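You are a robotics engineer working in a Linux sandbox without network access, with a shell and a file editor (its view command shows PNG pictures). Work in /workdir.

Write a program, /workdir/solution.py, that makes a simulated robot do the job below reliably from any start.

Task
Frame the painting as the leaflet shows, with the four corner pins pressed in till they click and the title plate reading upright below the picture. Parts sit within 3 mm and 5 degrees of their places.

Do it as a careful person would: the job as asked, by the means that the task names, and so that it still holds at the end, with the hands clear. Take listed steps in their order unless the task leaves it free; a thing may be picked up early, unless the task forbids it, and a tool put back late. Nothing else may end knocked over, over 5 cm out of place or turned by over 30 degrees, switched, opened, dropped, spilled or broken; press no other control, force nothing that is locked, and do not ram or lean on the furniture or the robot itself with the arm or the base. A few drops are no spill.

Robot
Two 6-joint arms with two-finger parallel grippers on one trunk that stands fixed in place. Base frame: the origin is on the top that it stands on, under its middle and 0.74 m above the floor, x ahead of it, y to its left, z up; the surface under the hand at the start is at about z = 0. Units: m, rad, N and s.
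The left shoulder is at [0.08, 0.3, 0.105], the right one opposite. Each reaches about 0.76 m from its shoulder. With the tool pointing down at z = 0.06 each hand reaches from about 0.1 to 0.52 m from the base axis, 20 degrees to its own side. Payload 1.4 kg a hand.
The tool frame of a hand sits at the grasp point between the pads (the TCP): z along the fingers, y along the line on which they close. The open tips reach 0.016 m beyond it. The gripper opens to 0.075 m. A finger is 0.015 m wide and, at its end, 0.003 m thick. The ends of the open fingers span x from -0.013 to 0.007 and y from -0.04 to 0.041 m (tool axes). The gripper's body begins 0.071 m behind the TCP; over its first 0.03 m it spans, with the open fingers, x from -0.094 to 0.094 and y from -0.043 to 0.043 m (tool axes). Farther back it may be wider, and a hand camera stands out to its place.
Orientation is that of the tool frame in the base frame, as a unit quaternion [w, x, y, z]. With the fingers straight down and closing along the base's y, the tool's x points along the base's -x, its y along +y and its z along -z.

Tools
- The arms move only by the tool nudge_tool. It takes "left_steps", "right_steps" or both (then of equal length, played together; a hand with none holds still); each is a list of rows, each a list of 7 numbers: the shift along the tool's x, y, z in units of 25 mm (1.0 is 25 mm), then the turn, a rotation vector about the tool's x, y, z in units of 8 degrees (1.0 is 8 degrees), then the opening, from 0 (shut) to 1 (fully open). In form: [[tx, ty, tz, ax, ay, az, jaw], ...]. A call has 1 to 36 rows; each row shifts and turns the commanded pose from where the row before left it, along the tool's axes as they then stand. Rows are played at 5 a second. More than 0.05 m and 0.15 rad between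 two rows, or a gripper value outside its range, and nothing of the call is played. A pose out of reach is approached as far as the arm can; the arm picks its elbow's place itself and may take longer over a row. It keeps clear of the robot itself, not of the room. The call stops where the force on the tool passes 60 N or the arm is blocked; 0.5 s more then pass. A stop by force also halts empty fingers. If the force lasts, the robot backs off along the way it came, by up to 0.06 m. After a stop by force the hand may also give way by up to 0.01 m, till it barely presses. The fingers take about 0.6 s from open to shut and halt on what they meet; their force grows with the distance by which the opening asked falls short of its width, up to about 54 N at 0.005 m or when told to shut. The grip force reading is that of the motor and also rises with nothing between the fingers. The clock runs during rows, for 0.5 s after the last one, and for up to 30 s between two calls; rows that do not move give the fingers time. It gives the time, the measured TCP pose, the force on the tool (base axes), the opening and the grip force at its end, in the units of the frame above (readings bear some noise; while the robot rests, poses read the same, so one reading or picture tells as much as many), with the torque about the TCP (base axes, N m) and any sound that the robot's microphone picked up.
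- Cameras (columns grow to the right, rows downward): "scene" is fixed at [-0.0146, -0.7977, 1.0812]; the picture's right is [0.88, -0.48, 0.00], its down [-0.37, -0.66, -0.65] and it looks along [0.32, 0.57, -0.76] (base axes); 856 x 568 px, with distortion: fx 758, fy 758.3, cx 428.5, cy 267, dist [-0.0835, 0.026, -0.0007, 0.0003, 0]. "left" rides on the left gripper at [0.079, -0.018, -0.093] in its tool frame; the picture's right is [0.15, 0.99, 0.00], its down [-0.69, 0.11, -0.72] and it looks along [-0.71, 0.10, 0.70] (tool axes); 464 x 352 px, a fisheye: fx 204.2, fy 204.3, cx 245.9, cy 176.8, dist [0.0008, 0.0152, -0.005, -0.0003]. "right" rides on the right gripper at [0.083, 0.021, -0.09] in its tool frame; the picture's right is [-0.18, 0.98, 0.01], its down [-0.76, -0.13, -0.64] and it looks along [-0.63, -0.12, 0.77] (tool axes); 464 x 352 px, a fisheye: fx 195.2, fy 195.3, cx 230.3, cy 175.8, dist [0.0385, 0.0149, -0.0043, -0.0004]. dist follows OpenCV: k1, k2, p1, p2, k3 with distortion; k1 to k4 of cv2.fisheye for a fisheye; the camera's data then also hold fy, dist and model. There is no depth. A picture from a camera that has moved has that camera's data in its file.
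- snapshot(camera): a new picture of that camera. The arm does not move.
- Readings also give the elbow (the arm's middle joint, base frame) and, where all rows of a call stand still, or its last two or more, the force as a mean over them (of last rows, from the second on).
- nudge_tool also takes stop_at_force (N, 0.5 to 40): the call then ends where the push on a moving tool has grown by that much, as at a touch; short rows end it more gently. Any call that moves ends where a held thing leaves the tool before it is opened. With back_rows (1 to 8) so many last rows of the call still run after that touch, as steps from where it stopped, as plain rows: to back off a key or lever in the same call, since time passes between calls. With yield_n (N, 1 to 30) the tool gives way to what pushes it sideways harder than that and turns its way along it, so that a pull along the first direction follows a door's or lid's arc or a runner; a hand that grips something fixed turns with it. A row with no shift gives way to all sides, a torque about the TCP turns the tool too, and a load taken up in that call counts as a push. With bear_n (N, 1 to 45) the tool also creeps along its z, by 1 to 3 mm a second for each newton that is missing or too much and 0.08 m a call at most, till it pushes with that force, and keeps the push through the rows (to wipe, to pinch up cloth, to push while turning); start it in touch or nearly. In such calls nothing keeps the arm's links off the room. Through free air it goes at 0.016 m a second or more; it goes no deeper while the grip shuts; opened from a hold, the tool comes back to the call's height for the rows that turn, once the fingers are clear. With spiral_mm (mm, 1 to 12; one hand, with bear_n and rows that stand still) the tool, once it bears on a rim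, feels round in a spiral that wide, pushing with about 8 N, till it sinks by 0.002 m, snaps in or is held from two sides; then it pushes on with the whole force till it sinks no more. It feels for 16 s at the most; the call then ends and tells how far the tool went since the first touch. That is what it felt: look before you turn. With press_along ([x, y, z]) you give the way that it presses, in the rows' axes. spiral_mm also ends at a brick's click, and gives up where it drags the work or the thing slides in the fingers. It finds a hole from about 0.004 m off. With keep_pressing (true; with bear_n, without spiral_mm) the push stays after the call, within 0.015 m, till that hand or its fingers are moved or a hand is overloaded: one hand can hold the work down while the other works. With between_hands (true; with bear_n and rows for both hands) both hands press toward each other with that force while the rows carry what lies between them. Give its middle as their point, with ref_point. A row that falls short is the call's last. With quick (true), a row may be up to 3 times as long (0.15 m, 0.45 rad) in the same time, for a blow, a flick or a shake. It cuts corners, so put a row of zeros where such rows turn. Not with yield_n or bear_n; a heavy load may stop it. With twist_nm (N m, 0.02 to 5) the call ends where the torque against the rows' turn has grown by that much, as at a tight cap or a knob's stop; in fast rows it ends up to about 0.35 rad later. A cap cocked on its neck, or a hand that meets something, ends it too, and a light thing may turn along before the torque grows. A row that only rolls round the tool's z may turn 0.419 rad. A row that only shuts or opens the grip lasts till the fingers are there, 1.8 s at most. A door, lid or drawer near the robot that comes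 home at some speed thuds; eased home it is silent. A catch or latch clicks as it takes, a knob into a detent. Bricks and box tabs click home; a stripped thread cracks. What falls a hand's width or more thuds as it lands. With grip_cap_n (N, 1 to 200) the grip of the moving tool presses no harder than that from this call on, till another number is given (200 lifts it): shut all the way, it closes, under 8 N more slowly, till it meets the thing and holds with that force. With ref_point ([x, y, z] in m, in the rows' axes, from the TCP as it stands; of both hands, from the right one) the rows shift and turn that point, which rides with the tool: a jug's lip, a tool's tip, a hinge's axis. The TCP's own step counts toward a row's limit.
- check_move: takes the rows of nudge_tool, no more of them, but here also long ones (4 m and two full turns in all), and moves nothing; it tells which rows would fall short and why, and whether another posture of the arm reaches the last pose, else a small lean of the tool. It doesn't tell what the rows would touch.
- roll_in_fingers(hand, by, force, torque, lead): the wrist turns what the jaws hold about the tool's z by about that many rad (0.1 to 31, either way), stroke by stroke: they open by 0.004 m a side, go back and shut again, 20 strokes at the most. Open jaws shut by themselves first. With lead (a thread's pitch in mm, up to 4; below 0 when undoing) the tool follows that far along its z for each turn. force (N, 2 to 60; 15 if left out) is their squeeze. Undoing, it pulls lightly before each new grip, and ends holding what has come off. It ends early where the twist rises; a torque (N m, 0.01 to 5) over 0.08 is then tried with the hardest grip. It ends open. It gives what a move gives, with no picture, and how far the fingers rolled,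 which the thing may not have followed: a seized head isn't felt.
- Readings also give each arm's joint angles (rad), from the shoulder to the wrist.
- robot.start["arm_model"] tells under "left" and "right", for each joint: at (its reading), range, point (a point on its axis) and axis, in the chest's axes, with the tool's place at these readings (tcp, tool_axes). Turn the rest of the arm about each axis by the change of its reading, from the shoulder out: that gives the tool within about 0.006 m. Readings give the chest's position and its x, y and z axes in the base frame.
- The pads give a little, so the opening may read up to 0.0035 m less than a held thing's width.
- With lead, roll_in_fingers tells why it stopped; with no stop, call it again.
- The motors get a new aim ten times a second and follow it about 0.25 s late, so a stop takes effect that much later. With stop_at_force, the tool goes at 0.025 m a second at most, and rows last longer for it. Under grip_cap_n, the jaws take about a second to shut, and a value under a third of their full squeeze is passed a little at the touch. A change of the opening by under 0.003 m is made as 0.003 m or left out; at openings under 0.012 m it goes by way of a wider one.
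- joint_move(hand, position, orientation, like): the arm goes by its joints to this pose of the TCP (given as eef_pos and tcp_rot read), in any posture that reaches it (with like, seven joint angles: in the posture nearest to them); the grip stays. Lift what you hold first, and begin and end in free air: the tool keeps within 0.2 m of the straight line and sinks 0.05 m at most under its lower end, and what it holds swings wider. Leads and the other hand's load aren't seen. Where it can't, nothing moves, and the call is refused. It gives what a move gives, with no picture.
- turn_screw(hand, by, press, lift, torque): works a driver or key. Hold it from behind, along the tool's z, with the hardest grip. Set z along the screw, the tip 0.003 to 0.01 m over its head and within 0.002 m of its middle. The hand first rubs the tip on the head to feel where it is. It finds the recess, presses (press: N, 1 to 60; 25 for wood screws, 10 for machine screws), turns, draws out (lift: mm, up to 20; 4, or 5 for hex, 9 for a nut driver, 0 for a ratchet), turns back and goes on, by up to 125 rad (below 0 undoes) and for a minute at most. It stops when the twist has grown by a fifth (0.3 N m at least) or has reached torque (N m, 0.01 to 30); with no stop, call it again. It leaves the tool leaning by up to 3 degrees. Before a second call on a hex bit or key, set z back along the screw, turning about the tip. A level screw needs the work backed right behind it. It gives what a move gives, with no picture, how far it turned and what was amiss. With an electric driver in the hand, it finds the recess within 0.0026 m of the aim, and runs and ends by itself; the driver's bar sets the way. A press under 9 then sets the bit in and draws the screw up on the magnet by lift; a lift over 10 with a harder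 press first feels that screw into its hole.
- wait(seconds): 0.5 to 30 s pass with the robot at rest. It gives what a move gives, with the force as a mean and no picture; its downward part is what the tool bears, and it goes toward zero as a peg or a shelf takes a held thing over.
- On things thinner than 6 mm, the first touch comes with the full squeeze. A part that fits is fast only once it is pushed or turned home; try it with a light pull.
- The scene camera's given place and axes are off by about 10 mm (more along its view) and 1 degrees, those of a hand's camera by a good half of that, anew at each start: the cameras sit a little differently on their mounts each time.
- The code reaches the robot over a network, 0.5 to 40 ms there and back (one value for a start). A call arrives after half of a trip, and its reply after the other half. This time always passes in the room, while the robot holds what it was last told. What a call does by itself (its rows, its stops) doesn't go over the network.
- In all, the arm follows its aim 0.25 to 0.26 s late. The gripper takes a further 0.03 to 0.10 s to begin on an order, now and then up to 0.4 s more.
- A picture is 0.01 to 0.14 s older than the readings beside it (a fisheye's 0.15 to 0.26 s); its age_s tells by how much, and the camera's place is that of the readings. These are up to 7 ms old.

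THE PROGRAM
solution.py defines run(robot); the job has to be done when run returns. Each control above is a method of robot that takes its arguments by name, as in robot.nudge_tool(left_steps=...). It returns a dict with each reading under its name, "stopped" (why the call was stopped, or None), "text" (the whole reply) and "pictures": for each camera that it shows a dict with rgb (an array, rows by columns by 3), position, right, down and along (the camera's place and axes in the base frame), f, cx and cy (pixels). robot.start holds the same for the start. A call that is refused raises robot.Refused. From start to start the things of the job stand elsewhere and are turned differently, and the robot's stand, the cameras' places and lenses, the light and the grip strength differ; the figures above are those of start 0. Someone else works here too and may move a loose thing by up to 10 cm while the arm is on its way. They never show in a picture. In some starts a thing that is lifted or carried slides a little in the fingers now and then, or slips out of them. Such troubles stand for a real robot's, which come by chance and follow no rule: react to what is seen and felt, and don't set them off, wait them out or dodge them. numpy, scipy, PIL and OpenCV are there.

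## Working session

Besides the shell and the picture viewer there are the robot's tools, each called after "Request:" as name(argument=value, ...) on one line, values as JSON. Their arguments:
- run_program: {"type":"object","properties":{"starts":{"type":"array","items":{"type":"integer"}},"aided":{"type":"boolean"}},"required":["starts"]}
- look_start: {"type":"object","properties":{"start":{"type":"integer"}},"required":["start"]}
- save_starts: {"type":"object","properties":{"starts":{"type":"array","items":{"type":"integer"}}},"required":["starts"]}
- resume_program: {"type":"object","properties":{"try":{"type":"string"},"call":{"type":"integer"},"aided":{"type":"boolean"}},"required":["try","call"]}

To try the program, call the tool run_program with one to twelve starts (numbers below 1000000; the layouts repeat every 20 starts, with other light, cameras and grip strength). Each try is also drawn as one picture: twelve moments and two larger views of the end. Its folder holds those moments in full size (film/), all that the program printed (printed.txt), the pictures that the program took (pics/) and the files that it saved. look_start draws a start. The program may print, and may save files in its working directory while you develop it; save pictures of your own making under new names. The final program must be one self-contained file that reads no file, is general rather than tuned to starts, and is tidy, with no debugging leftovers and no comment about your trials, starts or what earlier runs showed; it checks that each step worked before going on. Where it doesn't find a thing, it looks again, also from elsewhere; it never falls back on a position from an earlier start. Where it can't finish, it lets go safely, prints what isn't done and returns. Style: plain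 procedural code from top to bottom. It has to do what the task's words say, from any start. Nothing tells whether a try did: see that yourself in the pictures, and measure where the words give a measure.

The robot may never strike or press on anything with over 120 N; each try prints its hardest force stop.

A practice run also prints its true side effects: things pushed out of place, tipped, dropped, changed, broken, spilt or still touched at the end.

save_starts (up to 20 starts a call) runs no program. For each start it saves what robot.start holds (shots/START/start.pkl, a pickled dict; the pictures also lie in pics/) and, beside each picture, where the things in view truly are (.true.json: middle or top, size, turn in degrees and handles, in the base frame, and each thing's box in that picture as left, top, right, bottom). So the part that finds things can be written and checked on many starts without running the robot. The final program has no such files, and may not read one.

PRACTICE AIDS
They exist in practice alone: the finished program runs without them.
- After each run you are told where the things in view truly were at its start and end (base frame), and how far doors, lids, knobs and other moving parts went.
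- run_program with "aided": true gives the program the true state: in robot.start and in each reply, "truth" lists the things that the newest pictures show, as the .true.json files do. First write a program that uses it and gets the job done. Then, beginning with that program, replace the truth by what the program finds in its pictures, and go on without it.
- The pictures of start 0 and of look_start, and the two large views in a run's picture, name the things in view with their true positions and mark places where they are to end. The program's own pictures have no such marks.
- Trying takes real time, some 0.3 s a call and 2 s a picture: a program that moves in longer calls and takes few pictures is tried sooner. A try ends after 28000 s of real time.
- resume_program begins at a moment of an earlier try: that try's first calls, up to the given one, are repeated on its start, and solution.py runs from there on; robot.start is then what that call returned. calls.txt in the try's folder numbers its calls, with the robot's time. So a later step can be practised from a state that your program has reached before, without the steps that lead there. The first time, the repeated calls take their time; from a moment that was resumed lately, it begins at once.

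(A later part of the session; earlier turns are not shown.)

```bash
cd /workdir; cat src/00_head.py src/10_geometry.py src/20_room.py src/30_motion.py
```

```text
"""Frame the painting: long rails, short rails, four corner pins, then the title plate."""
import math
from functools import lru_cache
from itertools import product
from types import SimpleNamespace

import cv2
import numpy as np
from scipy.spatial.distance import cdist
from scipy.spatial.transform import Rotation

DEG = np.pi / 180
UP = np.array([0.0, 0.0, 1.0])
DOWN = np.diag([-1.0, 1.0, -1.0, 1.0])
FULL_OPENING = 0.075


# The kit's sizes at scale 1 (m); the scale is measured. Heights count from the top of the painting's mount.
CANVAS = np.array([0.119, 0.089])
CANVAS_TOP = 0.0038
MOUNT = np.array([0.142, 0.112])
CORNER = np.array([0.132, 0.102])
BOARD = np.array([0.438, 0.164])
BOARD_TOP, TABLE_TOP = -0.009, -0.013
HOLE_RADIUS = 0.0035
SIGNS = [(-1, -1), (1, -1), (1, 1), (-1, 1)]
RAIL_HALF, RAIL_HEIGHT, NOTCH_HALF, OVERHANG, INLAY = 0.012, 0.018, 0.0125, 0.028, 0.0086
HEAD = [(0.0085, 0.0), (0.0085, 0.008), (0.007, 0.0105), (0.004, 0.0123), (0.001, 0.013)]
SHAFT = [(0.003, 0.0), (0.003, -0.0215), (0.0015, -0.023)]
PLATE = np.array([0.035, 0.008, 0.008])
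PEG, PEG_PLACE, PEG_HOLE = [(0.0022, 0.0), (0.0022, -0.008), (0.0015, -0.009)], 0.024, 0.0027
FIXTURES = [((-0.142, -0.112, -0.02), (0.142, 0.112, 0.0)), ((-0.119, -0.089, -0.02), (0.119, 0.089, CANVAS_TOP)),
            ((-0.424, -0.012, -0.02), (-0.35, 0.012, 0.005)), ((0.36, -0.121, -0.02), (0.394, 0.121, 0.021))]
# A finger's sections: distance behind the tip, near and far edge along the hand's x, thickness.
FINGER_SECTIONS = [(0.0, 0.005, -0.005, 0.003), (0.003, 0.007, -0.008, 0.003), (0.008, 0.007, -0.012, 0.005),
                   (0.014, 0.007, -0.017, 0.006), (0.022, 0.007, -0.023, 0.008), (0.034, 0.007, -0.033, 0.012),
                   (0.05, 0.007, -0.05, 0.019), (0.07, 0.007, -0.085, 0.025), (0.085, 0.007, -0.093, 0.025)]
# ---------------------------------------------------------------- poses and cameras

def rot(vector):
    return cv2.Rodrigues(np.asarray(vector, float))[0]


def rotvec(matrix):
    return Rotation.from_matrix(matrix[:3, :3]).as_rotvec()


def frame(place=(0, 0, 0), axes=None):
    pose = np.eye(4)
    pose[:3, 3] = place
    if axes is not None:
        pose[:3, :3] = axes
    return pose


def turn(x=0.0, y=0.0, z=0.0):
    return frame(axes=rot([x, y, z]))


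def flat(x, y, z, yaw):
    return frame((x, y, z), rot([0, 0, yaw]))


def inv(pose):
    return frame(-pose[:3, :3].T @ pose[:3, 3], pose[:3, :3].T)


def put(pose, points):
    return np.asarray(points, float) @ pose[:3, :3].T + pose[:3, 3]


def nudged(pose, change):
    """The pose after a shift and a turn in its own axes."""
    return pose @ frame(change[:3], rot(change[3:6]))


def raised(pose, height):
    return frame((0, 0, height)) @ pose


def heading(pose):
    return np.arctan2(pose[1, 0], pose[0, 0])


def wrapped(angle, period=2 * np.pi):
    return (angle + period / 2) % period - period / 2


def norm(vectors):
    return np.linalg.norm(vectors, axis=-1)


def unit(vectors):
    return vectors / (norm(vectors)[..., None] + 1e-12)


def within(points, half):
    return (np.abs(points[..., :2]) < half).all(-1)


def stated_pose(picture):
    """The camera's pose as the robot states it."""
    u, _, v = np.linalg.svd(np.array([picture["right"], picture["down"], picture["along"]]).T)
    return frame(picture["position"], u @ v)


def project(picture, points):
    """Pixels of points given in the camera's frame."""
    x, y, z = points[..., 0], points[..., 1], points[..., 2]
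    k = picture["dist"]
    if picture["model"] == "fisheye":
        radius = np.hypot(x, y) + 1e-12
        angle = np.arctan2(radius, z)
        a = np.minimum(angle * angle, 2.5)
        gain = angle * (1 + a * (k[0] + a * (k[1] + a * (k[2] + a * k[3])))) / radius
        u, v = x * gain, y * gain
    else:
        x, y = x / np.maximum(z, 1e-3), y / np.maximum(z, 1e-3)
        a = np.minimum(x * x + y * y, 1.5)
        gain = 1 + a * (k[0] + a * (k[1] + a * k[4]))
        u = x * gain + 2 * k[2] * x * y + k[3] * (a + 2 * x * x)
        v = y * gain + k[2] * (a + 2 * y * y) + 2 * k[3] * x * y
    return np.stack([picture["cx"] + picture["f"] * u, picture["cy"] + picture["fy"] * v], -1)


def rays(picture, pixels):
    """Unit directions of pixels in the camera's frame."""
    pixels = np.asarray(pixels, float)
    lens = np.array([[picture["f"], 0, picture["cx"]], [0, picture["fy"], picture["cy"]], [0, 0, 1]])
    undistort = cv2.fisheye.undistortPoints if picture["model"] == "fisheye" else cv2.undistortPoints
    plain = undistort(pixels.reshape(-1, 1, 2), lens, np.asarray(picture["dist"], float)).reshape(-1, 2)
    return unit(np.c_[plain, np.ones(len(plain))]).reshape(pixels.shape[:-1] + (3,))


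# ---------------------------------------------------------------- arm kinematics
# Joints here are: swing, shoulder, elbow, wrist pitch, wrist side tilt and roll.

USED_JOINTS = [0, 1, 3, 4, 5, 6]


def make_arm(start, name):
    """Link lengths and joint ranges of one arm, from the robot's own model."""
    model = start["arm_model"][name]
    point = np.array(model["point"])[USED_JOINTS] + start["chest position"]
    axis = np.array(model["axis"])[USED_JOINTS]
    tool = frame(np.add(model["tcp"], start["chest position"]), np.array(model["tool_axes"]).T)
    wrist = point[4] + axis[4] * ((point[5] - point[4]) @ axis[4])
    ahead = np.cross(axis[1], UP)
    hand_ahead = axis[4] * np.sign(axis[4] @ ahead)
    hand_up = np.cross(hand_ahead, axis[1])
    arm = SimpleNamespace(
        name=name, side=np.sign(point[0][1]), base=np.r_[point[0][:2], point[1][2]],
        shoulder=(point[1] - point[0]) @ ahead, upper=norm(point[2] - point[1]), fore=norm(point[3] - point[2]),
        drop=np.array([(wrist - point[3]) @ hand_ahead, 0, (wrist - point[3]) @ hand_up]),
        wrist=put(inv(tool), wrist), offset=np.zeros(6), stand=frame(), tip=frame((0, 0, 0.0155)), mount=None,
        aim=read_pose(start, name), jaw=start[name + "_opening"], held=None, cast=np.ones(3))
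    arm.sense = np.sign([axis[0][2], 1, axis[2] @ axis[1], axis[3] @ axis[1], axis[4] @ hand_ahead, -axis[5] @ tool[:3, 2]])
    arm.zero = joints_of(arm, tool) - arm.sense * np.array(model["at"])[USED_JOINTS]
    arm.low, arm.high = arm.zero + np.sort(arm.sense * np.array(model["range"])[USED_JOINTS].T, axis=0)
    return arm


def read_pose(reply, name):
    w, x, y, z = reply[name + "_tcp_rot"]
    return frame(reply[name + "_eef_pos"], Rotation.from_quat([x, y, z, w]).as_matrix())


def joints_of(arm, tool):
    """Joint angles for a pose of the TCP; the elbow is straight where the pose is too far off."""
    x, y, z = put(tool, arm.wrist) - arm.base
    swing = math.atan2(y, x)
    axes = rot([0, 0, -swing]) @ tool[:3, :3] @ DOWN[:3, :3]
    pitch = math.atan2(axes[0, 2], axes[2, 2])
    side = -math.asin(min(1.0, max(-1.0, axes[1, 2])))
    roll = math.atan2(axes[1, 0], axes[1, 1])
    out, _, up = np.array([math.hypot(x, y) - arm.shoulder, 0, z]) - rot([0, pitch, 0]) @ arm.drop
    bend = (out ** 2 + up ** 2 - arm.upper ** 2 - arm.fore ** 2) / (2 * arm.upper * arm.fore)
    elbow = math.acos(min(1.0, max(-1.0, bend)))
    shoulder = math.atan2(out, up) - math.atan2(arm.fore * math.sin(elbow), arm.upper + arm.fore * math.cos(elbow))
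    return np.array([swing, shoulder, elbow, pitch - shoulder - elbow, side, roll])


def links_of(arm, joints):
    """Shoulder, elbow, wrist pitch joint and wrist centre."""
    swing, shoulder, elbow, wrist = joints[:4]
    steps = [[arm.shoulder, 0, 0], [arm.upper * math.sin(shoulder), 0, arm.upper * math.cos(shoulder)],
             [arm.fore * math.sin(shoulder + elbow), 0, arm.fore * math.cos(shoulder + elbow)],
             rot([0, shoulder + elbow + wrist, 0]) @ arm.drop]
    return np.cumsum(steps, axis=0) @ rot([0, 0, swing]).T + arm.base


def tool_of(arm, joints):
    axes = (rot([0, 0, joints[0]]) @ rot([0, joints[1] + joints[2] + joints[3], 0])
            @ rot([joints[4], 0, 0]) @ rot([0, 0, joints[5]]) @ DOWN[:3, :3])
    return frame(links_of(arm, joints)[3] - axes @ arm.wrist, axes)


def hand_of(arm, joints):
    """Where the fingertips truly are when the motors read these joints."""
    return arm.stand @ tool_of(arm, joints + arm.offset) @ arm.tip


def joints_for(arm, hand):
    return joints_of(arm, inv(arm.stand) @ hand @ inv(arm.tip)) - arm.offset


def slack(arm, joints):
    """How far the nearest joint is from its end or the elbow from being stretched (rad)."""
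    return min((joints - arm.low).min(), (arm.high - joints).min(), joints[2] - 0.3)


# ---------------------------------------------------------------- keeping clear of things

def block(pose, low, high):
    """An obstacle: a box between two corners given in the pose's frame."""
    low, high = np.array(low, float), np.array(high, float)
    return inv(pose @ frame((low + high) / 2)), (high - low) / 2


def distance_to(obstacle, points):
    over = np.abs(put(obstacle[0], points)) - obstacle[1]
    return norm(np.maximum(over, 0)) + np.minimum(over.max(-1), 0)


def gap(balls, obstacles):
    """The least room between balls (x, y, z, radius) and obstacles."""
    return min([(distance_to(o, balls[:, :3]) - balls[:, 3]).min() for o in obstacles], default=1.0)


def moved(pose, balls):
    return np.c_[put(pose, balls[:, :3]), balls[:, 3]]


@lru_cache
def hand_balls(opening):
    """Fingers and gripper body as balls in the hand's frame, whose origin lies between the fingertips."""
    balls = []
    for back, near, far, thick in FINGER_SECTIONS:
        for x, side in product(np.linspace(near - thick / 2, far + thick / 2, 4), (-1, 1)):
            balls.append([x, side * (opening + thick) / 2, -max(back, thick / 2, -1.1 * x), thick / 2])
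    balls += [[x, y, -0.105, 0.014] for x in (-0.005, -0.043, -0.081) for y in (-0.03, 0.0, 0.03)]
    balls += [[-0.044, 0, -back, 0.032] for back in (0.13, 0.17)]
    return np.array(balls)


def hand_shape(arm, opening):
    camera = put(arm.mount, (0, 0, -0.016))
    stalk = np.linspace(camera, [-0.044, 0, -0.135], 5)[1:4]
    return np.vstack([hand_balls(round(opening, 3)), np.c_[stalk, [0.008] * 3], np.r_[camera, 0.017]])


def link_balls(arm, joints):
    shoulder, elbow, pitch, wrist = put(arm.stand, links_of(arm, joints + arm.offset))
    motor = wrist + 0.045 * rot([0, 0, joints[0]]) @ rot([0, joints[1:4].sum(), 0])[:, 0]
    centres = np.vstack([np.linspace(shoulder, elbow, 6), np.linspace(elbow, pitch, 6)[1:], wrist, motor])
    return np.c_[centres, np.full(len(centres), 0.04)]


def leaflet(job):
    return block(job.board @ frame((0, 0.17, TABLE_TOP)) @ turn(x=-35 * DEG), (-0.211, 0, 0), (0.211, 0.025, 0.33))


def furniture(job):
    """What stands about and has to be given a wide berth: leaflet, wall, shelves, the robot's mast and the arms' feet."""
    things = [leaflet(job),
              block(flat(*job.board[:3, 3], -np.pi / 2), (-2, 0.37, -1), (2, 1, 1)),
              block(job.board, (-1, -0.3, -1), (-0.62, 1, 1)),
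              block(frame(), (-0.2, -0.06, -0.1), (0.06, 0.06, 0.9))]
    return things + [block(frame(arm.base), (-0.05, -0.04, -0.2), (0.042, 0.04, 0.0)) for arm in job.arms]


def fixtures(job):
    """The painting and the two holder blocks on the board."""
    return [block(pose, np.multiply(low, job.scale), np.multiply(high, job.scale))
            for pose, (low, high) in zip([job.painting] * 2 + [job.board] * 2, FIXTURES)]


def floors(job):
    return [block(job.board, np.r_[-BOARD, -0.1] * job.scale, np.r_[BOARD, BOARD_TOP] * job.scale),
            block(job.board, (-2, -2, -0.5), (2, 2, TABLE_TOP * job.scale))]


def clutter(job, but=None):
    """Fixtures and all parts that lie somewhere."""
    lying = [part for part in job.parts if part is not but and part.pose is not None and part.grip is None]
    return fixtures(job) + [block(part.pose, low * job.scale, high * job.scale)
                            for part in lying for low, high in part.boxes]


def part_balls(job, part):
    """A part as balls in its own frame."""
    balls = []
    for low, high in part.boxes:
        radius = np.sort(high - low)[1] / 2
        inset = np.minimum(radius, (high - low) / 2)
        count = 2 + int(norm(high - low - 2 * inset) / max(radius, 0.006))
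        balls += [[*centre, radius] for centre in np.linspace(low + inset, high - inset, count)]
    return np.array(balls) * job.scale


def other(job, arm):
    return job.arms[arm is job.arms[0]]


def elbow_room(job, arm, joints, opening, load=None, alone=False):
    """The room that the arm and its load have from the furniture and from the robot itself."""
    shape = hand_shape(arm, opening) if load is None else np.vstack([hand_shape(arm, opening), load])
    hand, links = moved(hand_of(arm, joints), shape), link_balls(arm, joints)
    mate = other(job, arm)
    theirs = np.vstack([link_balls(mate, mate.joints), moved(hand_now(mate), hand_shape(mate, mate.jaw)[::-3])])
    mine = np.vstack([hand, links[4:]])
    apart = [(cdist(a[:, :3], b[:, :3]) - a[:, 3, None] - b[:, 3]).min() for a, b in ((mine, theirs), (hand, links[:6]))]
    return min(gap(mine, furniture(job)), 1.0 if alone else apart[0] - 0.015, apart[1])


def load_of(job, arm):
    return None if arm.held is None else moved(arm.held.grip, part_balls(job, arm.held))


# ---------------------------------------------------------------- moving

class Trouble(Exception):
    """A step did not work out."""


def hand_now(arm):
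    return hand_of(arm, arm.joints)


def take_readings(job, reply):
    for arm in job.arms:
        arm.joints = arm.zero + arm.sense * np.array(reply[arm.name + "_joint angles"])[USED_JOINTS]
        arm.opening = reply[arm.name + "_opening"]
        arm.force = np.array(reply.get(arm.name + "_mean force", reply[arm.name + "_wrist_force"]))


def play(job, arm, path, jaw=None, **options):
    """Command a list of postures, one a row. Returns the robot's reply, with "cut" set if it ended early."""
    arm.jaw = min(max(arm.jaw if jaw is None else jaw, 0.0), FULL_OPENING)
    rows = []
    for joints in path:
        goal = tool_of(arm, joints)
        shift, spin = (goal - arm.aim)[:3, 3], rotvec(inv(arm.aim) @ goal)
        count = 1 + int(max(norm(shift) / 0.045, norm(spin) / 0.14))
        for i in range(count):
            axes = arm.aim[:3, :3] @ rot(spin * i / count)
            rows.append(np.r_[shift @ axes / count / 0.025, spin / count / (8 * DEG), arm.jaw / FULL_OPENING].tolist())
        arm.aim = goal
    for first in range(0, len(rows), 36):
        reply = job.robot.nudge_tool(**{arm.name + "_steps": rows[first:first + 36]}, **options)
        take_readings(job, reply)
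        reply["cut"] = bool(reply["stopped"]) or "out of reach" in reply["text"]
        if reply["cut"] or "bear_n" in options:
            arm.aim = tool_of(arm, arm.joints)
            break
    return reply


def aimed(arm):
    return joints_of(arm, arm.aim)


def set_jaw(job, arm, opening, **options):
    play(job, arm, [aimed(arm)] * 3, opening, **options)


def line(arm, start, goal, step=0.012):
    """Postures along a straight line between two poses of the hand."""
    spin = rotvec(inv(start) @ goal)
    count = 1 + int(max(norm((goal - start)[:3, 3]), 0.15 * norm(spin)) / step)
    return [joints_for(arm, frame(start[:3, 3] * (1 - t) + goal[:3, 3] * t, start[:3, :3] @ rot(spin * t)))
            for t in np.linspace(0, 1, count + 1)[1:]]


def glide(job, arm, goal, step=0.012, **options):
    """Move the hand in a straight line from where it truly is, allowing for the lag by which it trails its command."""
    lag = aimed(arm) - arm.joints
    return play(job, arm, [joints + lag for joints in line(arm, hand_now(arm), goal, step)], **options)


def shift(job, arm, by, step=0.012, **options):
    """Move the hand's command by a vector without turning it."""
    start = hand_of(arm, aimed(arm))
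    return play(job, arm, line(arm, start, frame(by) @ start, step), **options)


def steer(job, arm, point, target, tolerance, tries):
    """Bring a point of the hand to a target in free air, by the readings. Tells whether it got there."""
    for attempt in range(tries + 1):
        miss = target - put(hand_now(arm), point)
        if norm(miss * [1, 1, 0.5]) < tolerance:
            return True
        if attempt < tries:
            shift(job, arm, miss * (0.5 if attempt else 0.8), 0.006)
    return False


def swing(arm, start, goal, arch):
    """Postures eased from one to another, with the shoulder lifting the hand by an arch on the way."""
    a, b = tool_of(arm, start), tool_of(arm, goal)
    turning = max(norm(rotvec(inv(a) @ b)), np.abs(goal - start).max(), 2 * arch)
    count = 2 + int(max(norm((a - b)[:3, 3]) / 0.028, turning / 0.09))
    t = (1 - np.cos(np.linspace(0, np.pi, count + 1)[1:, None])) / 2
    path = start + (goal - start) * t
    path[:, 1] -= arch * 2 * np.sqrt(t * (1 - t))[:, 0]
    return list(np.clip(path, arm.low + 0.02, arm.high - 0.02))


def is_free(job, arm, path):
    """Whether a path keeps a safe distance from everything; near its ends, as much as they do."""
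    load, things = load_of(job, arm), clutter(job) + floors(job)
    opening = max(arm.jaw, arm.opening)
    shape = hand_shape(arm, opening) if load is None else np.vstack([hand_shape(arm, opening), load])

    def room(joints):
        return np.array([gap(moved(hand_of(arm, joints), shape), things), elbow_room(job, arm, joints, opening, load)])

    ends = [(joints, room(joints) - 0.004) for joints in (path[0], path[-1])]
    return all((room(joints) >= np.min([[0.025] * 2] + [had + 0.03 * np.abs(joints - end).max() for end, had in ends], axis=0)).all()
               for joints in path[2::4] + path[::4] + path[1::2])


def posture(arm, bearing, radius, height, lean=0.0, roll=0.0):
    """Joints that put the fingertips at a bearing and radius from the arm's foot, leaning outward."""
    return joints_for(arm, flat(*arm.base[:2], height, bearing) @ frame((radius, 0, 0)) @ turn(y=-lean) @ turn(z=roll) @ DOWN)


def find_way(job, arm, goal):
    """A path through free air to a posture, or None."""
    start = aimed(arm)
    for attempt in range(150):
        stops = [start, goal]
        for share in ([], [0.5], [0.0, 1.0])[(attempt > 3) + (attempt > 50)]:
            near = start + (goal - start) * share
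            via = posture(arm, near[0], *job.dice.uniform([0.25, 0.1, 0.1], [0.42, 0.18, 0.4]), near[5])
            stops.insert(-1, np.clip(via + job.dice.normal(size=6) * [0.25, 0, 0, 0, 0.2, 0.6], arm.low + 0.05, arm.high - 0.05))
        path = [joints for a, b in zip(stops, stops[1:]) for joints in swing(arm, a, b, 0.1 * (attempt % 4))]
        if is_free(job, arm, [start] + path):
            return path + [goal]
    return None


def follow(job, arm, path, jaw=None):
    if path is None:
        raise Trouble(f"the {arm.name} arm has no free way")
    reply = play(job, arm, path, jaw)
    if reply["cut"]:
        raise Trouble(f"the {arm.name} arm was held up: {reply['text'].splitlines()[-2:]}")


def travel(job, arm, goal, jaw=None):
    follow(job, arm, find_way(job, arm, goal), jaw)


def park(job, arm):
    goal = posture(arm, arm.side * 25 * DEG, 0.27, 0.16, 0.25)
    if np.abs(goal - arm.joints).max() > 0.05:
        travel(job, arm, goal)
```

```bash
cd /workdir; cat src/40_vision.py src/50_painting.py
```

```text
# ---------------------------------------------------------------- pictures

def make_view(job, name, picture):
    """A picture with the best known pose of its camera, and the part of it that the robot leaves clear."""
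    arm = next((arm for arm in job.arms if arm.name == name), None)
    rgb = np.float32(picture["rgb"] / (1 if arm is None else arm.cast))
    view = SimpleNamespace(picture=picture, rgb=rgb, log=np.log(rgb + 10), arm=arm, pose=stated_pose(picture))
    if arm is None:
        view.clear = np.ones(rgb.shape[:2], np.uint8)
    else:
        view.joints, view.pose = arm.joints, hand_now(arm) @ arm.mount
        view.clear = hand_mask(arm, picture, arm.opening)
    for mate in job.arms:
        if mate is not arm:
            blot(view.clear, picture, inv(view.pose) @ hand_now(mate), hand_solids(mate.opening))
            balls = np.vstack([link_balls(mate, mate.joints), moved(hand_now(mate), hand_shape(mate, 0)[-6:])])
            blot(view.clear, picture, inv(view.pose), [ball[:3] + ball[3] * np.array(list(product((-0.8, 0.8), repeat=3))) for ball in balls])
    view.clear[:2] = view.clear[-2:] = view.clear[:, :2] = view.clear[:, -2:] = 0
    return view


def hand_solids(opening):
    """The gripper as convex pieces, each given by its corners."""
    solids = [list(product((0.007, -0.093), (y, y + 0.025), (-0.083, -0.13))) for y in (-0.05, -0.025, 0, 0.025)]
    for side, pair in product((-1, 1), zip(FINGER_SECTIONS, FINGER_SECTIONS[1:])):
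        solids.append([(x, side * (opening / 2 + y), -back) for back, near, far, thick in pair
                       for x in (near, far) for y in (0, thick)])
    return solids


def blot(clear, picture, pose, solids):
    for solid in solids:
        corners = put(pose, solid)
        if (unit(corners)[:, 2] > 0.3).any():
            hull = cv2.convexHull(np.int32(project(picture, corners) * 16))
            cv2.fillConvexPoly(clear, hull, 0, shift=4)
            cv2.polylines(clear, [hull], True, 0, 2, shift=4)


def hand_mask(arm, picture, opening):
    """The part of a hand camera's picture that neither the lens's rim nor the gripper hides."""
    height, width = picture["rgb"].shape[:2]
    clear = cv2.circle(np.zeros((height, width), np.uint8), (int(picture["cx"]), int(picture["cy"])), width // 2 - 10, 1, -1)
    blot(clear, picture, inv(arm.mount), hand_solids(opening))
    return clear


def look(job, name):
    return make_view(job, name, job.robot.snapshot(camera=name)["pictures"][name])


def from_above(eye, target):
    return unit(eye - target)[2]


def unblocked(eye, points, balls):
    """Which points have none of the balls between them and the eye."""
    way, centres = unit(points - eye), balls[:, :3] - eye
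    along = way @ centres.T
    return ~((norm(centres) ** 2 - along ** 2 < (balls[:, 3] + 0.002) ** 2) & (along > 0) & (along < norm(points - eye)[:, None])).any(1)


def go_and_look(job, arm, points, distance, liking=from_above, height=0.06):
    """Bring a hand's camera to where it sees the points well, the first one above all. Returns a view or None."""
    picture = arm.lens
    blank = SimpleNamespace(picture=picture, clear=cv2.erode(hand_mask(arm, picture, FULL_OPENING), np.ones((21, 21)), borderValue=0))
    bearing = math.atan2(*(points[0] - arm.base)[1::-1])
    mate, options = other(job, arm), []
    theirs = np.vstack([link_balls(mate, mate.joints), moved(hand_now(mate), hand_shape(mate, mate.opening))])
    for lean, side, roll, x, y, away in job.dice.uniform([-0.5, -1, -2, -0.4, -0.5, 0.9], [0.9, 1, 2, 0.4, 0.1, 1.5], (1200, 6)):
        hand = flat(*points[0], bearing) @ turn(y=-lean) @ turn(x=side) @ turn(z=roll) @ DOWN
        hand = hand @ frame(-put(arm.mount, unit(np.array([x, y, 1])) * distance * away))
        joints = joints_for(arm, hand)
        if slack(arm, joints) > 0.08:
            blank.pose = hand @ arm.mount
            cost = 0.4 * away + 0.03 * np.abs(joints - arm.joints).max()
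            seen = in_sight(blank, points) & unblocked(blank.pose[:3, 3], points, theirs)
            options.append((seen.mean() + liking(blank.pose[:3, 3], points[0]) - cost, joints, hand))
    shape, things, ways = hand_shape(arm, FULL_OPENING), clutter(job), 0
    for _, joints, hand in sorted(options, key=lambda option: -option[0]):
        balls = moved(hand, shape)
        if gap(balls, floors(job)) > height and gap(balls, things) > 0.02 and elbow_room(job, arm, joints, FULL_OPENING) > 0.025:
            path, ways = find_way(job, arm, joints), ways + 1
            if path is not None:
                follow(job, arm, path, FULL_OPENING)
                return look(job, arm.name)
            if ways == 3:
                break
    return None


def pixels(view, points):
    return project(view.picture, put(inv(view.pose), points))


def sample(image, at):
    """The image's values at any array of pixel positions."""
    count = at.size // 2
    padded = np.zeros((count // 128 + 1, 128, 2), np.float32)
    padded.reshape(-1, 2)[:count] = at.reshape(-1, 2)
    values = cv2.remap(image, padded, None, cv2.INTER_LINEAR).reshape((-1,) + image.shape[2:])
    return values[:count].reshape(at.shape[:-1] + image.shape[2:])


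def in_sight(view, points):
    return sample(view.clear, pixels(view, points)) > 0


def on_plane(view, at, pose):
    """Where the rays through pixels meet the pose's x-y plane, in that pose's frame."""
    camera = inv(pose) @ view.pose
    way = rays(view.picture, at) @ camera[:3, :3].T
    return camera[:3, 3] - way * (camera[2, 3] / np.minimum(way[..., 2:], -1e-3))


def grid(half, cell):
    """Points of a flat grid round the origin; x runs along the columns, y along the rows."""
    x, y = np.meshgrid(*[np.arange(-round(h / cell), round(h / cell) + 1) * cell for h in half])
    return np.stack([x, y, 0 * x], -1)


def blur(image, sigma):
    return cv2.GaussianBlur(np.float32(image), (0, 0), sigma)


def hues(log):
    """Redness and yellowness, which shadows leave nearly alone."""
    return np.stack([log[..., 0] - log[..., 1], log[..., 1] - log[..., 2]], -1)


def warmth(log):
    return log @ np.float32([1, -0.7, -0.3])


def brass(log):
    """Yellowness that is neither that of red wood nor that of green grass."""
    red = log[..., 0] - log[..., 1]
    return log[..., 1] - log[..., 2] - 0.8 * red + 4 * np.minimum(red + 0.04, 0)


def solve(residuals, count, steps=6):
    """Robust Gauss-Newton. residuals(x) gives (measured, prior) terms in units of their expected error."""
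    x = np.zeros(count)
    for i in range(steps):
        measured, prior = residuals(x)
        both = np.r_[measured, prior]
        slope = np.stack([np.concatenate(residuals(x + 1e-6 * e)) - both for e in np.eye(count)], 1) / 1e-6
        spread = max(1.5, 1.5 * np.median(np.abs(measured))) if len(measured) and i < steps - 2 else 1.5
        weight = np.r_[1 / (1 + (measured / spread) ** 2), np.ones(len(prior))]
        normal = slope.T @ (slope * weight[:, None])
        x = x - np.linalg.solve(normal, slope.T @ (both * weight))
    return x, normal


# ---------------------------------------------------------------- fitting outlines
# An outline is an array of rows: point, direction along the edge, direction across it and the kind of edge.

ANY_STEP, WARMER, BRIGHTER, GOLD_LINE, LESS_GOLD = range(5)


def edge(a, b, across, kind, spacing=0.004):
    a, b = np.array(a, float), np.array(b, float)
    count = max(2, int(norm(b - a) / spacing))
    points = a + (b - a) * (np.arange(count)[:, None] + 0.5) / count
    return np.c_[points, np.tile(np.r_[unit(b - a), across, kind], (count, 1))]


def rim(centre, radius, kind=BRIGHTER, count=16):
    angle = np.arange(count) * 2 * np.pi / count
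    out = np.c_[np.cos(angle), np.sin(angle), 0 * angle]
    return np.c_[centre + radius * out, np.cross(UP, out), out, np.full(count, kind)]


def edge_strength(before, middle, after, level, kind):
    """How much colours sampled across an edge look like its kind. The first axis runs over the edge's points."""
    strength = np.zeros(before.shape[:-1], np.float32)
    for which in np.unique(kind):
        rows = kind == which
        if which in (ANY_STEP, BRIGHTER):
            rise = (after[rows] - before[rows]) / (level[rows] + 10)
            strength[rows] = 0.6 * (norm(rise) / np.sqrt(3) if which == ANY_STEP else rise.mean(-1))
        elif which == GOLD_LINE:
            strength[rows] = np.log((middle[rows] + 10) / ((before[rows] + after[rows]) / 2 + 10)) @ np.float32([0, 1.5, -0.75])
        else:
            a, b = np.log(before[rows] + 10), np.log(after[rows] + 10)
            strength[rows] = 1.2 * warmth(b - a) if which == WARMER else 0.8 * (brass(a) - brass(b))
            strength[rows] += (0.25 if which == WARMER else 0.08) * abs(b - a)[..., 1]
    return strength


def edges_in(view, pose, outline):
    """The outline's points that are in sight, their kinds, their pixels and steps across them of a pixel or a millimetre."""
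    outline = outline[in_sight(view, put(pose, outline[:, :3]))]
    points = outline[:, :3]
    at = pixels(view, put(pose, points))
    normal = unit(pixels(view, put(pose, points + 1e-4 * outline[:, 3:6])) - at)[:, ::-1] * [1, -1]
    normal[((pixels(view, put(pose, points + 1e-4 * outline[:, 6:9])) - at) * normal).sum(1) < 0] *= -1
    step = np.maximum(1, 0.0008 * view.picture["f"] / norm(put(pose, points) - view.pose[:3, 3]))
    return points, outline[:, 9], at, normal * step[:, None]


def trace(view, pose, outline, reach):
    """Search the picture across each edge point. Returns points, normals, pixels found and how many were in sight."""
    points, kind, at, normal = edges_in(view, pose, outline)
    offsets = np.arange(-reach - 1.5, reach + 1.6, 0.5)
    strip = at[:, None] + offsets[:, None] * normal[:, None]
    rgb = np.mean([sample(view.rgb, strip + k * normal[:, None, ::-1] * [1, -1]) for k in (-1, 0, 1)], axis=0)
    strength = edge_strength(rgb[:, :-4], rgb[:, 2:-2], rgb[:, 4:], rgb.mean(1, keepdims=True), kind)
    best = (strength[:, 1:-1] * (1 - 0.4 * (offsets[3:-3] / reach) ** 2)).argmax(1) + 1
    before, peak, after = (strength[np.arange(len(at)), best + k] for k in (-1, 0, 1))
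    found = at + normal * (offsets[best + 2] + 0.25 * (after - before) / np.maximum(2 * peak - before - after, 1e-6))[:, None]
    good = (peak > 0.03) & (peak >= before) & (peak >= after) & (sample(view.clear, found) > 0)
    return points[good], (normal / norm(normal)[:, None] ** 2)[good], found[good], len(at)


def search(dice, views, pose, outline_for, leeway, rounds):
    """Try many poses round a guess and keep the one whose outline lies on the clearest edges. Returns it and its score."""
    total = np.zeros(6)
    for _ in range(rounds):
        changes = dice.normal(size=(250, 6)) * 10 ** dice.uniform(-1, 0.2, (250, 1)) * (dice.uniform(size=(250, 6)) < 0.4) * leeway
        changes[0] = 0
        strengths = [np.zeros((5, len(changes)))]
        for view in views:
            points, kind, _, normal = edges_in(view, pose, outline_for(put(inv(pose), view.pose[:3, 3])))
            tried = points[:, None] + changes[:, :3] + np.cross(changes[:, 3:], points[:, None])
            at = project(view.picture, np.float32(put(inv(view.pose) @ pose, tried)))
            before, middle, after = (sample(view.rgb, at + k * normal[:, None]) for k in (-1.5, 0, 1.5))
            strengths.append(np.tanh(edge_strength(before, middle, after, middle, kind) / 0.15) * sample(view.clear, at))
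        scores = np.vstack(strengths).mean(0) - 0.004 * (((total + changes) / leeway) ** 2).sum(1)
        pose, total = nudged(pose, changes[scores.argmax()]), total + changes[scores.argmax()]
    return pose, scores.max()


def fit(views, pose, outline_for, leeway, reaches, expected=None):
    """Fit a thing's pose to its edges in the views. leeway is the expected error of each of its six freedoms.

    Returns the pose and the share of the outline in sight that was found where it should be.
    """
    first = pose if expected is None else expected
    for reach in reaches:
        traces = [trace(view, pose, outline_for(put(inv(pose), view.pose[:3, 3])), reach) for view in views]

        def residuals(change):
            tried = nudged(pose, change)
            off = inv(first) @ tried
            misses = [((pixels(view, put(tried, points)) - found) * normal).sum(1)
                      for view, (points, normal, found, _) in zip(views, traces)]
            return np.concatenate(misses) / (0.15 * reach), np.r_[off[:3, 3], rotvec(off)] / leeway

        change, _ = solve(residuals, 6)
        misses = np.abs(residuals(change)[0]) * 0.15 * reach
        pose = nudged(pose, change)
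    return pose, (misses < 0.8).sum() / max(20, sum(t[3] for t in traces))


# ---------------------------------------------------------------- the painting as a landmark

TEXEL = 0.0005


def canvas_outline(scale, kind):
    """The raised canvas against its mount and, for an exact fit, the mount's four holes."""
    def outline_for(eye):
        rows = []
        for a, b in zip(SIGNS, SIGNS[1:] + SIGNS[:1]):
            out = np.r_[np.add(a, b) / 2, 0]
            a, b = np.r_[a * CANVAS, 0] * scale, np.r_[b * CANVAS, 0] * scale
            top = UP * CANVAS_TOP * scale * ((eye - a) @ out < 0)
            rows.append(edge(a + top, b + top, out, kind))
        if kind == ANY_STEP:
            rows += [rim(np.r_[sign * CORNER, 0] * scale, HOLE_RADIUS * scale, count=24) for sign in SIGNS]
        return np.vstack(rows)
    return outline_for


def spot_painting(view, guess, scale, span, turns):
    """Search round a guess for sky over grass inside a brown border. Returns the pose and the likeness."""
    cell = 0.004
    x, y, _ = np.moveaxis(grid(MOUNT * scale + 0.012, cell) / scale, -1, 0)
    pattern = np.zeros(x.shape + (2,), np.float32) + np.float32([0.12, 0.3])
    pattern[(abs(x) < MOUNT[0]) & (abs(y) < MOUNT[1])] = (0.3, 0.3)
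    inside = (abs(x) < CANVAS[0]) & (abs(y) < CANVAS[1])
    pattern[inside] = (-0.1, -0.12)
    pattern[inside & (y < -0.018)] = (-0.15, 0.7)
    weights = np.float32([1, 0.4])
    places, best = grid(MOUNT * scale + 0.012 + span, cell), (-1.0, guess)
    for angle in turns:
        plane = guess @ turn(z=angle)
        seen = sample(hues(blur(view.log, 1)), pixels(view, put(plane, places)))
        _, score, _, (column, row) = cv2.minMaxLoc(cv2.matchTemplate(seen * weights, pattern * weights, cv2.TM_CCOEFF_NORMED))
        if score > best[0]:
            best = score, plane @ frame(places[row + x.shape[0] // 2, column + x.shape[1] // 2])
    return best[1], best[0]


def painting_by_edges(job, view, guess):
    """The painting's pose as one view has it, or None."""
    leeway = np.r_[[0.02] * 3, [4 * DEG] * 3]
    pose, _ = fit([view], guess, canvas_outline(job.scale, WARMER), leeway, (14, 9, 5, 3))
    pose, share = fit([view], pose, canvas_outline(job.scale, ANY_STEP), leeway, (2, 1.5))
    return pose if share > 0.6 else None


def find_painting(job):
    """Find the painting roughly with the scene camera, or failing that with the hands' cameras."""
    for name in ("scene", "left", "right", "scene"):
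        view = look(job, name)
        pose, likeness = spot_painting(view, flat(0.38, 0, 0.01, -np.pi / 2), job.scale, np.array([0.45, 0.2]), np.arange(-30, 31, 3) * DEG)
        pose = painting_by_edges(job, view, pose) if likeness > 0.35 else None
        if pose is not None:
            middle = put(frame((0, 0, 0.01)), on_plane(view, pixels(view, pose[:3, 3]), frame((0, 0, 0.01))))
            job.painting = job.board = flat(*middle, heading(pose))
            return
        for arm in job.arms:
            park(job, arm)
    raise Trouble("the painting was not found")


def detail(grey):
    """Fine structure with shading and exposure taken out, as bytes."""
    band = blur(grey, 0.7) - blur(grey, 4)
    return np.uint8(np.clip(128 + 45 * band / np.sqrt(blur(band * band, 6) + 0.02 ** 2), 0, 255))


def grey(view):
    return view.log @ np.float32([0.5, 0.4, 0.1])


def learn_canvas(job, views):
    """Merge views whose poses are known into a picture of the canvas, and pick spots on it to track."""
    places = grid(CANVAS, TEXEL) + UP * CANVAS_TOP
    points = put(job.painting, places * job.scale)
    total, weights = 0.0, 1e-12
    for view in views:
        at = pixels(view, points)
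        clear = sample(blur(cv2.erode(view.clear, np.ones((25, 25)), borderValue=0), 4), at)
        weight = clear * ((view.pose[2, 3] - points[..., 2]) / norm(points - view.pose[:3, 3]) ** 2) ** 4
        total, weights = total + weight * sample(grey(view), at), weights + weight
    job.canvas = np.float32(total / weights)
    inner = np.uint8((np.abs(places[..., :2]) < CANVAS - 0.007).all(-1))
    spots = cv2.goodFeaturesToTrack(blur(job.canvas, 1), 450, 0.002, 9, mask=inner, blockSize=11)[:, 0].astype(int)
    job.spots = places[spots[:, 1], spots[:, 0]]


def follow_spots(job, view, levels):
    """Find the canvas's spots in a view, starting from where its pose puts them. Returns points and pixels."""
    height, width = view.clear.shape
    coarse = np.stack(np.meshgrid(np.arange(0.5, width, 2), np.arange(0.5, height, 2)), -1)
    place = on_plane(view, coarse, job.painting @ frame(UP * CANVAS_TOP * job.scale))[..., :2] / job.scale
    texel = cv2.resize(np.float32((place + CANVAS) / TEXEL), (2 * width, 2 * height))
    drawn = cv2.resize(cv2.remap(job.canvas, texel, None, cv2.INTER_LINEAR, borderMode=cv2.BORDER_REPLICATE), (width, height), interpolation=cv2.INTER_AREA)
    shown = view.clear * np.uint8((np.abs(cv2.resize(place, (width, height))) < CANVAS - 0.002).all(-1))
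    pair = [detail(np.where(shown, image, blur(image * shown, 5) / (blur(shown, 5) + 1e-6))) for image in (drawn, grey(view))]
    points = put(job.painting, job.spots * job.scale)
    points = points[sample(cv2.erode(shown, np.ones((7, 7))), pixels(view, points)) > 0]
    if len(points) == 0:
        return points, np.zeros((0, 2))
    found, status, error = cv2.calcOpticalFlowPyrLK(*pair, np.float32(pixels(view, points))[:, None], None, winSize=(11, 11), maxLevel=levels)
    good = (status.ravel() > 0) & (error.ravel() < 20)
    return points[good], found[good, 0]


def anchor(job, view):
    """Correct a view's pose by the canvas in it. Tells whether enough of the canvas was seen."""
    first = view.pose
    pivot = frame() if view.arm is None else inv(view.arm.mount)
    for levels in (2, 0):
        points, found = follow_spots(job, view, levels)

        def residuals(change):
            camera = nudged(first @ pivot, change) @ inv(pivot)
            return (project(view.picture, put(inv(camera), points)) - found).ravel() / 0.3, change / np.r_[[0.0015] * 3, [0.3 * DEG] * 3]

        change, _ = solve(residuals, 6)
        view.agree = (norm(residuals(change)[0].reshape(-1, 2)) < 1.5).sum()
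        if view.agree < 25:
            view.pose = first
            return False
        view.pose = nudged(first @ pivot, change) @ inv(pivot)
    return True




def follow_painting(job, view):
    """Put the painting, and all that sits on it, where the view's hand finds it. Tells whether it was seen."""
    reckoned = view.pose
    if not anchor(job, view):
        guess, likeness = spot_painting(view, job.painting, job.scale, 0.11, np.arange(-20, 21, 2) * DEG)
        pose = painting_by_edges(job, view, guess) if likeness > 0.35 else None
        view.pose = reckoned if pose is None else job.painting @ inv(pose) @ reckoned
        if pose is None or not anchor(job, view):
            view.pose = reckoned
            return False
    seen, felt = (camera @ inv(view.arm.mount) for camera in (view.pose, reckoned))
    change = flat(*felt[:3, 3], heading(felt @ inv(seen))) @ frame(-seen[:3, 3])
    job.painting, view.pose = change @ job.painting, change @ view.pose
    for part in job.parts:
        if part.seat is not None:
            part.pose = change @ part.pose
    return True
```

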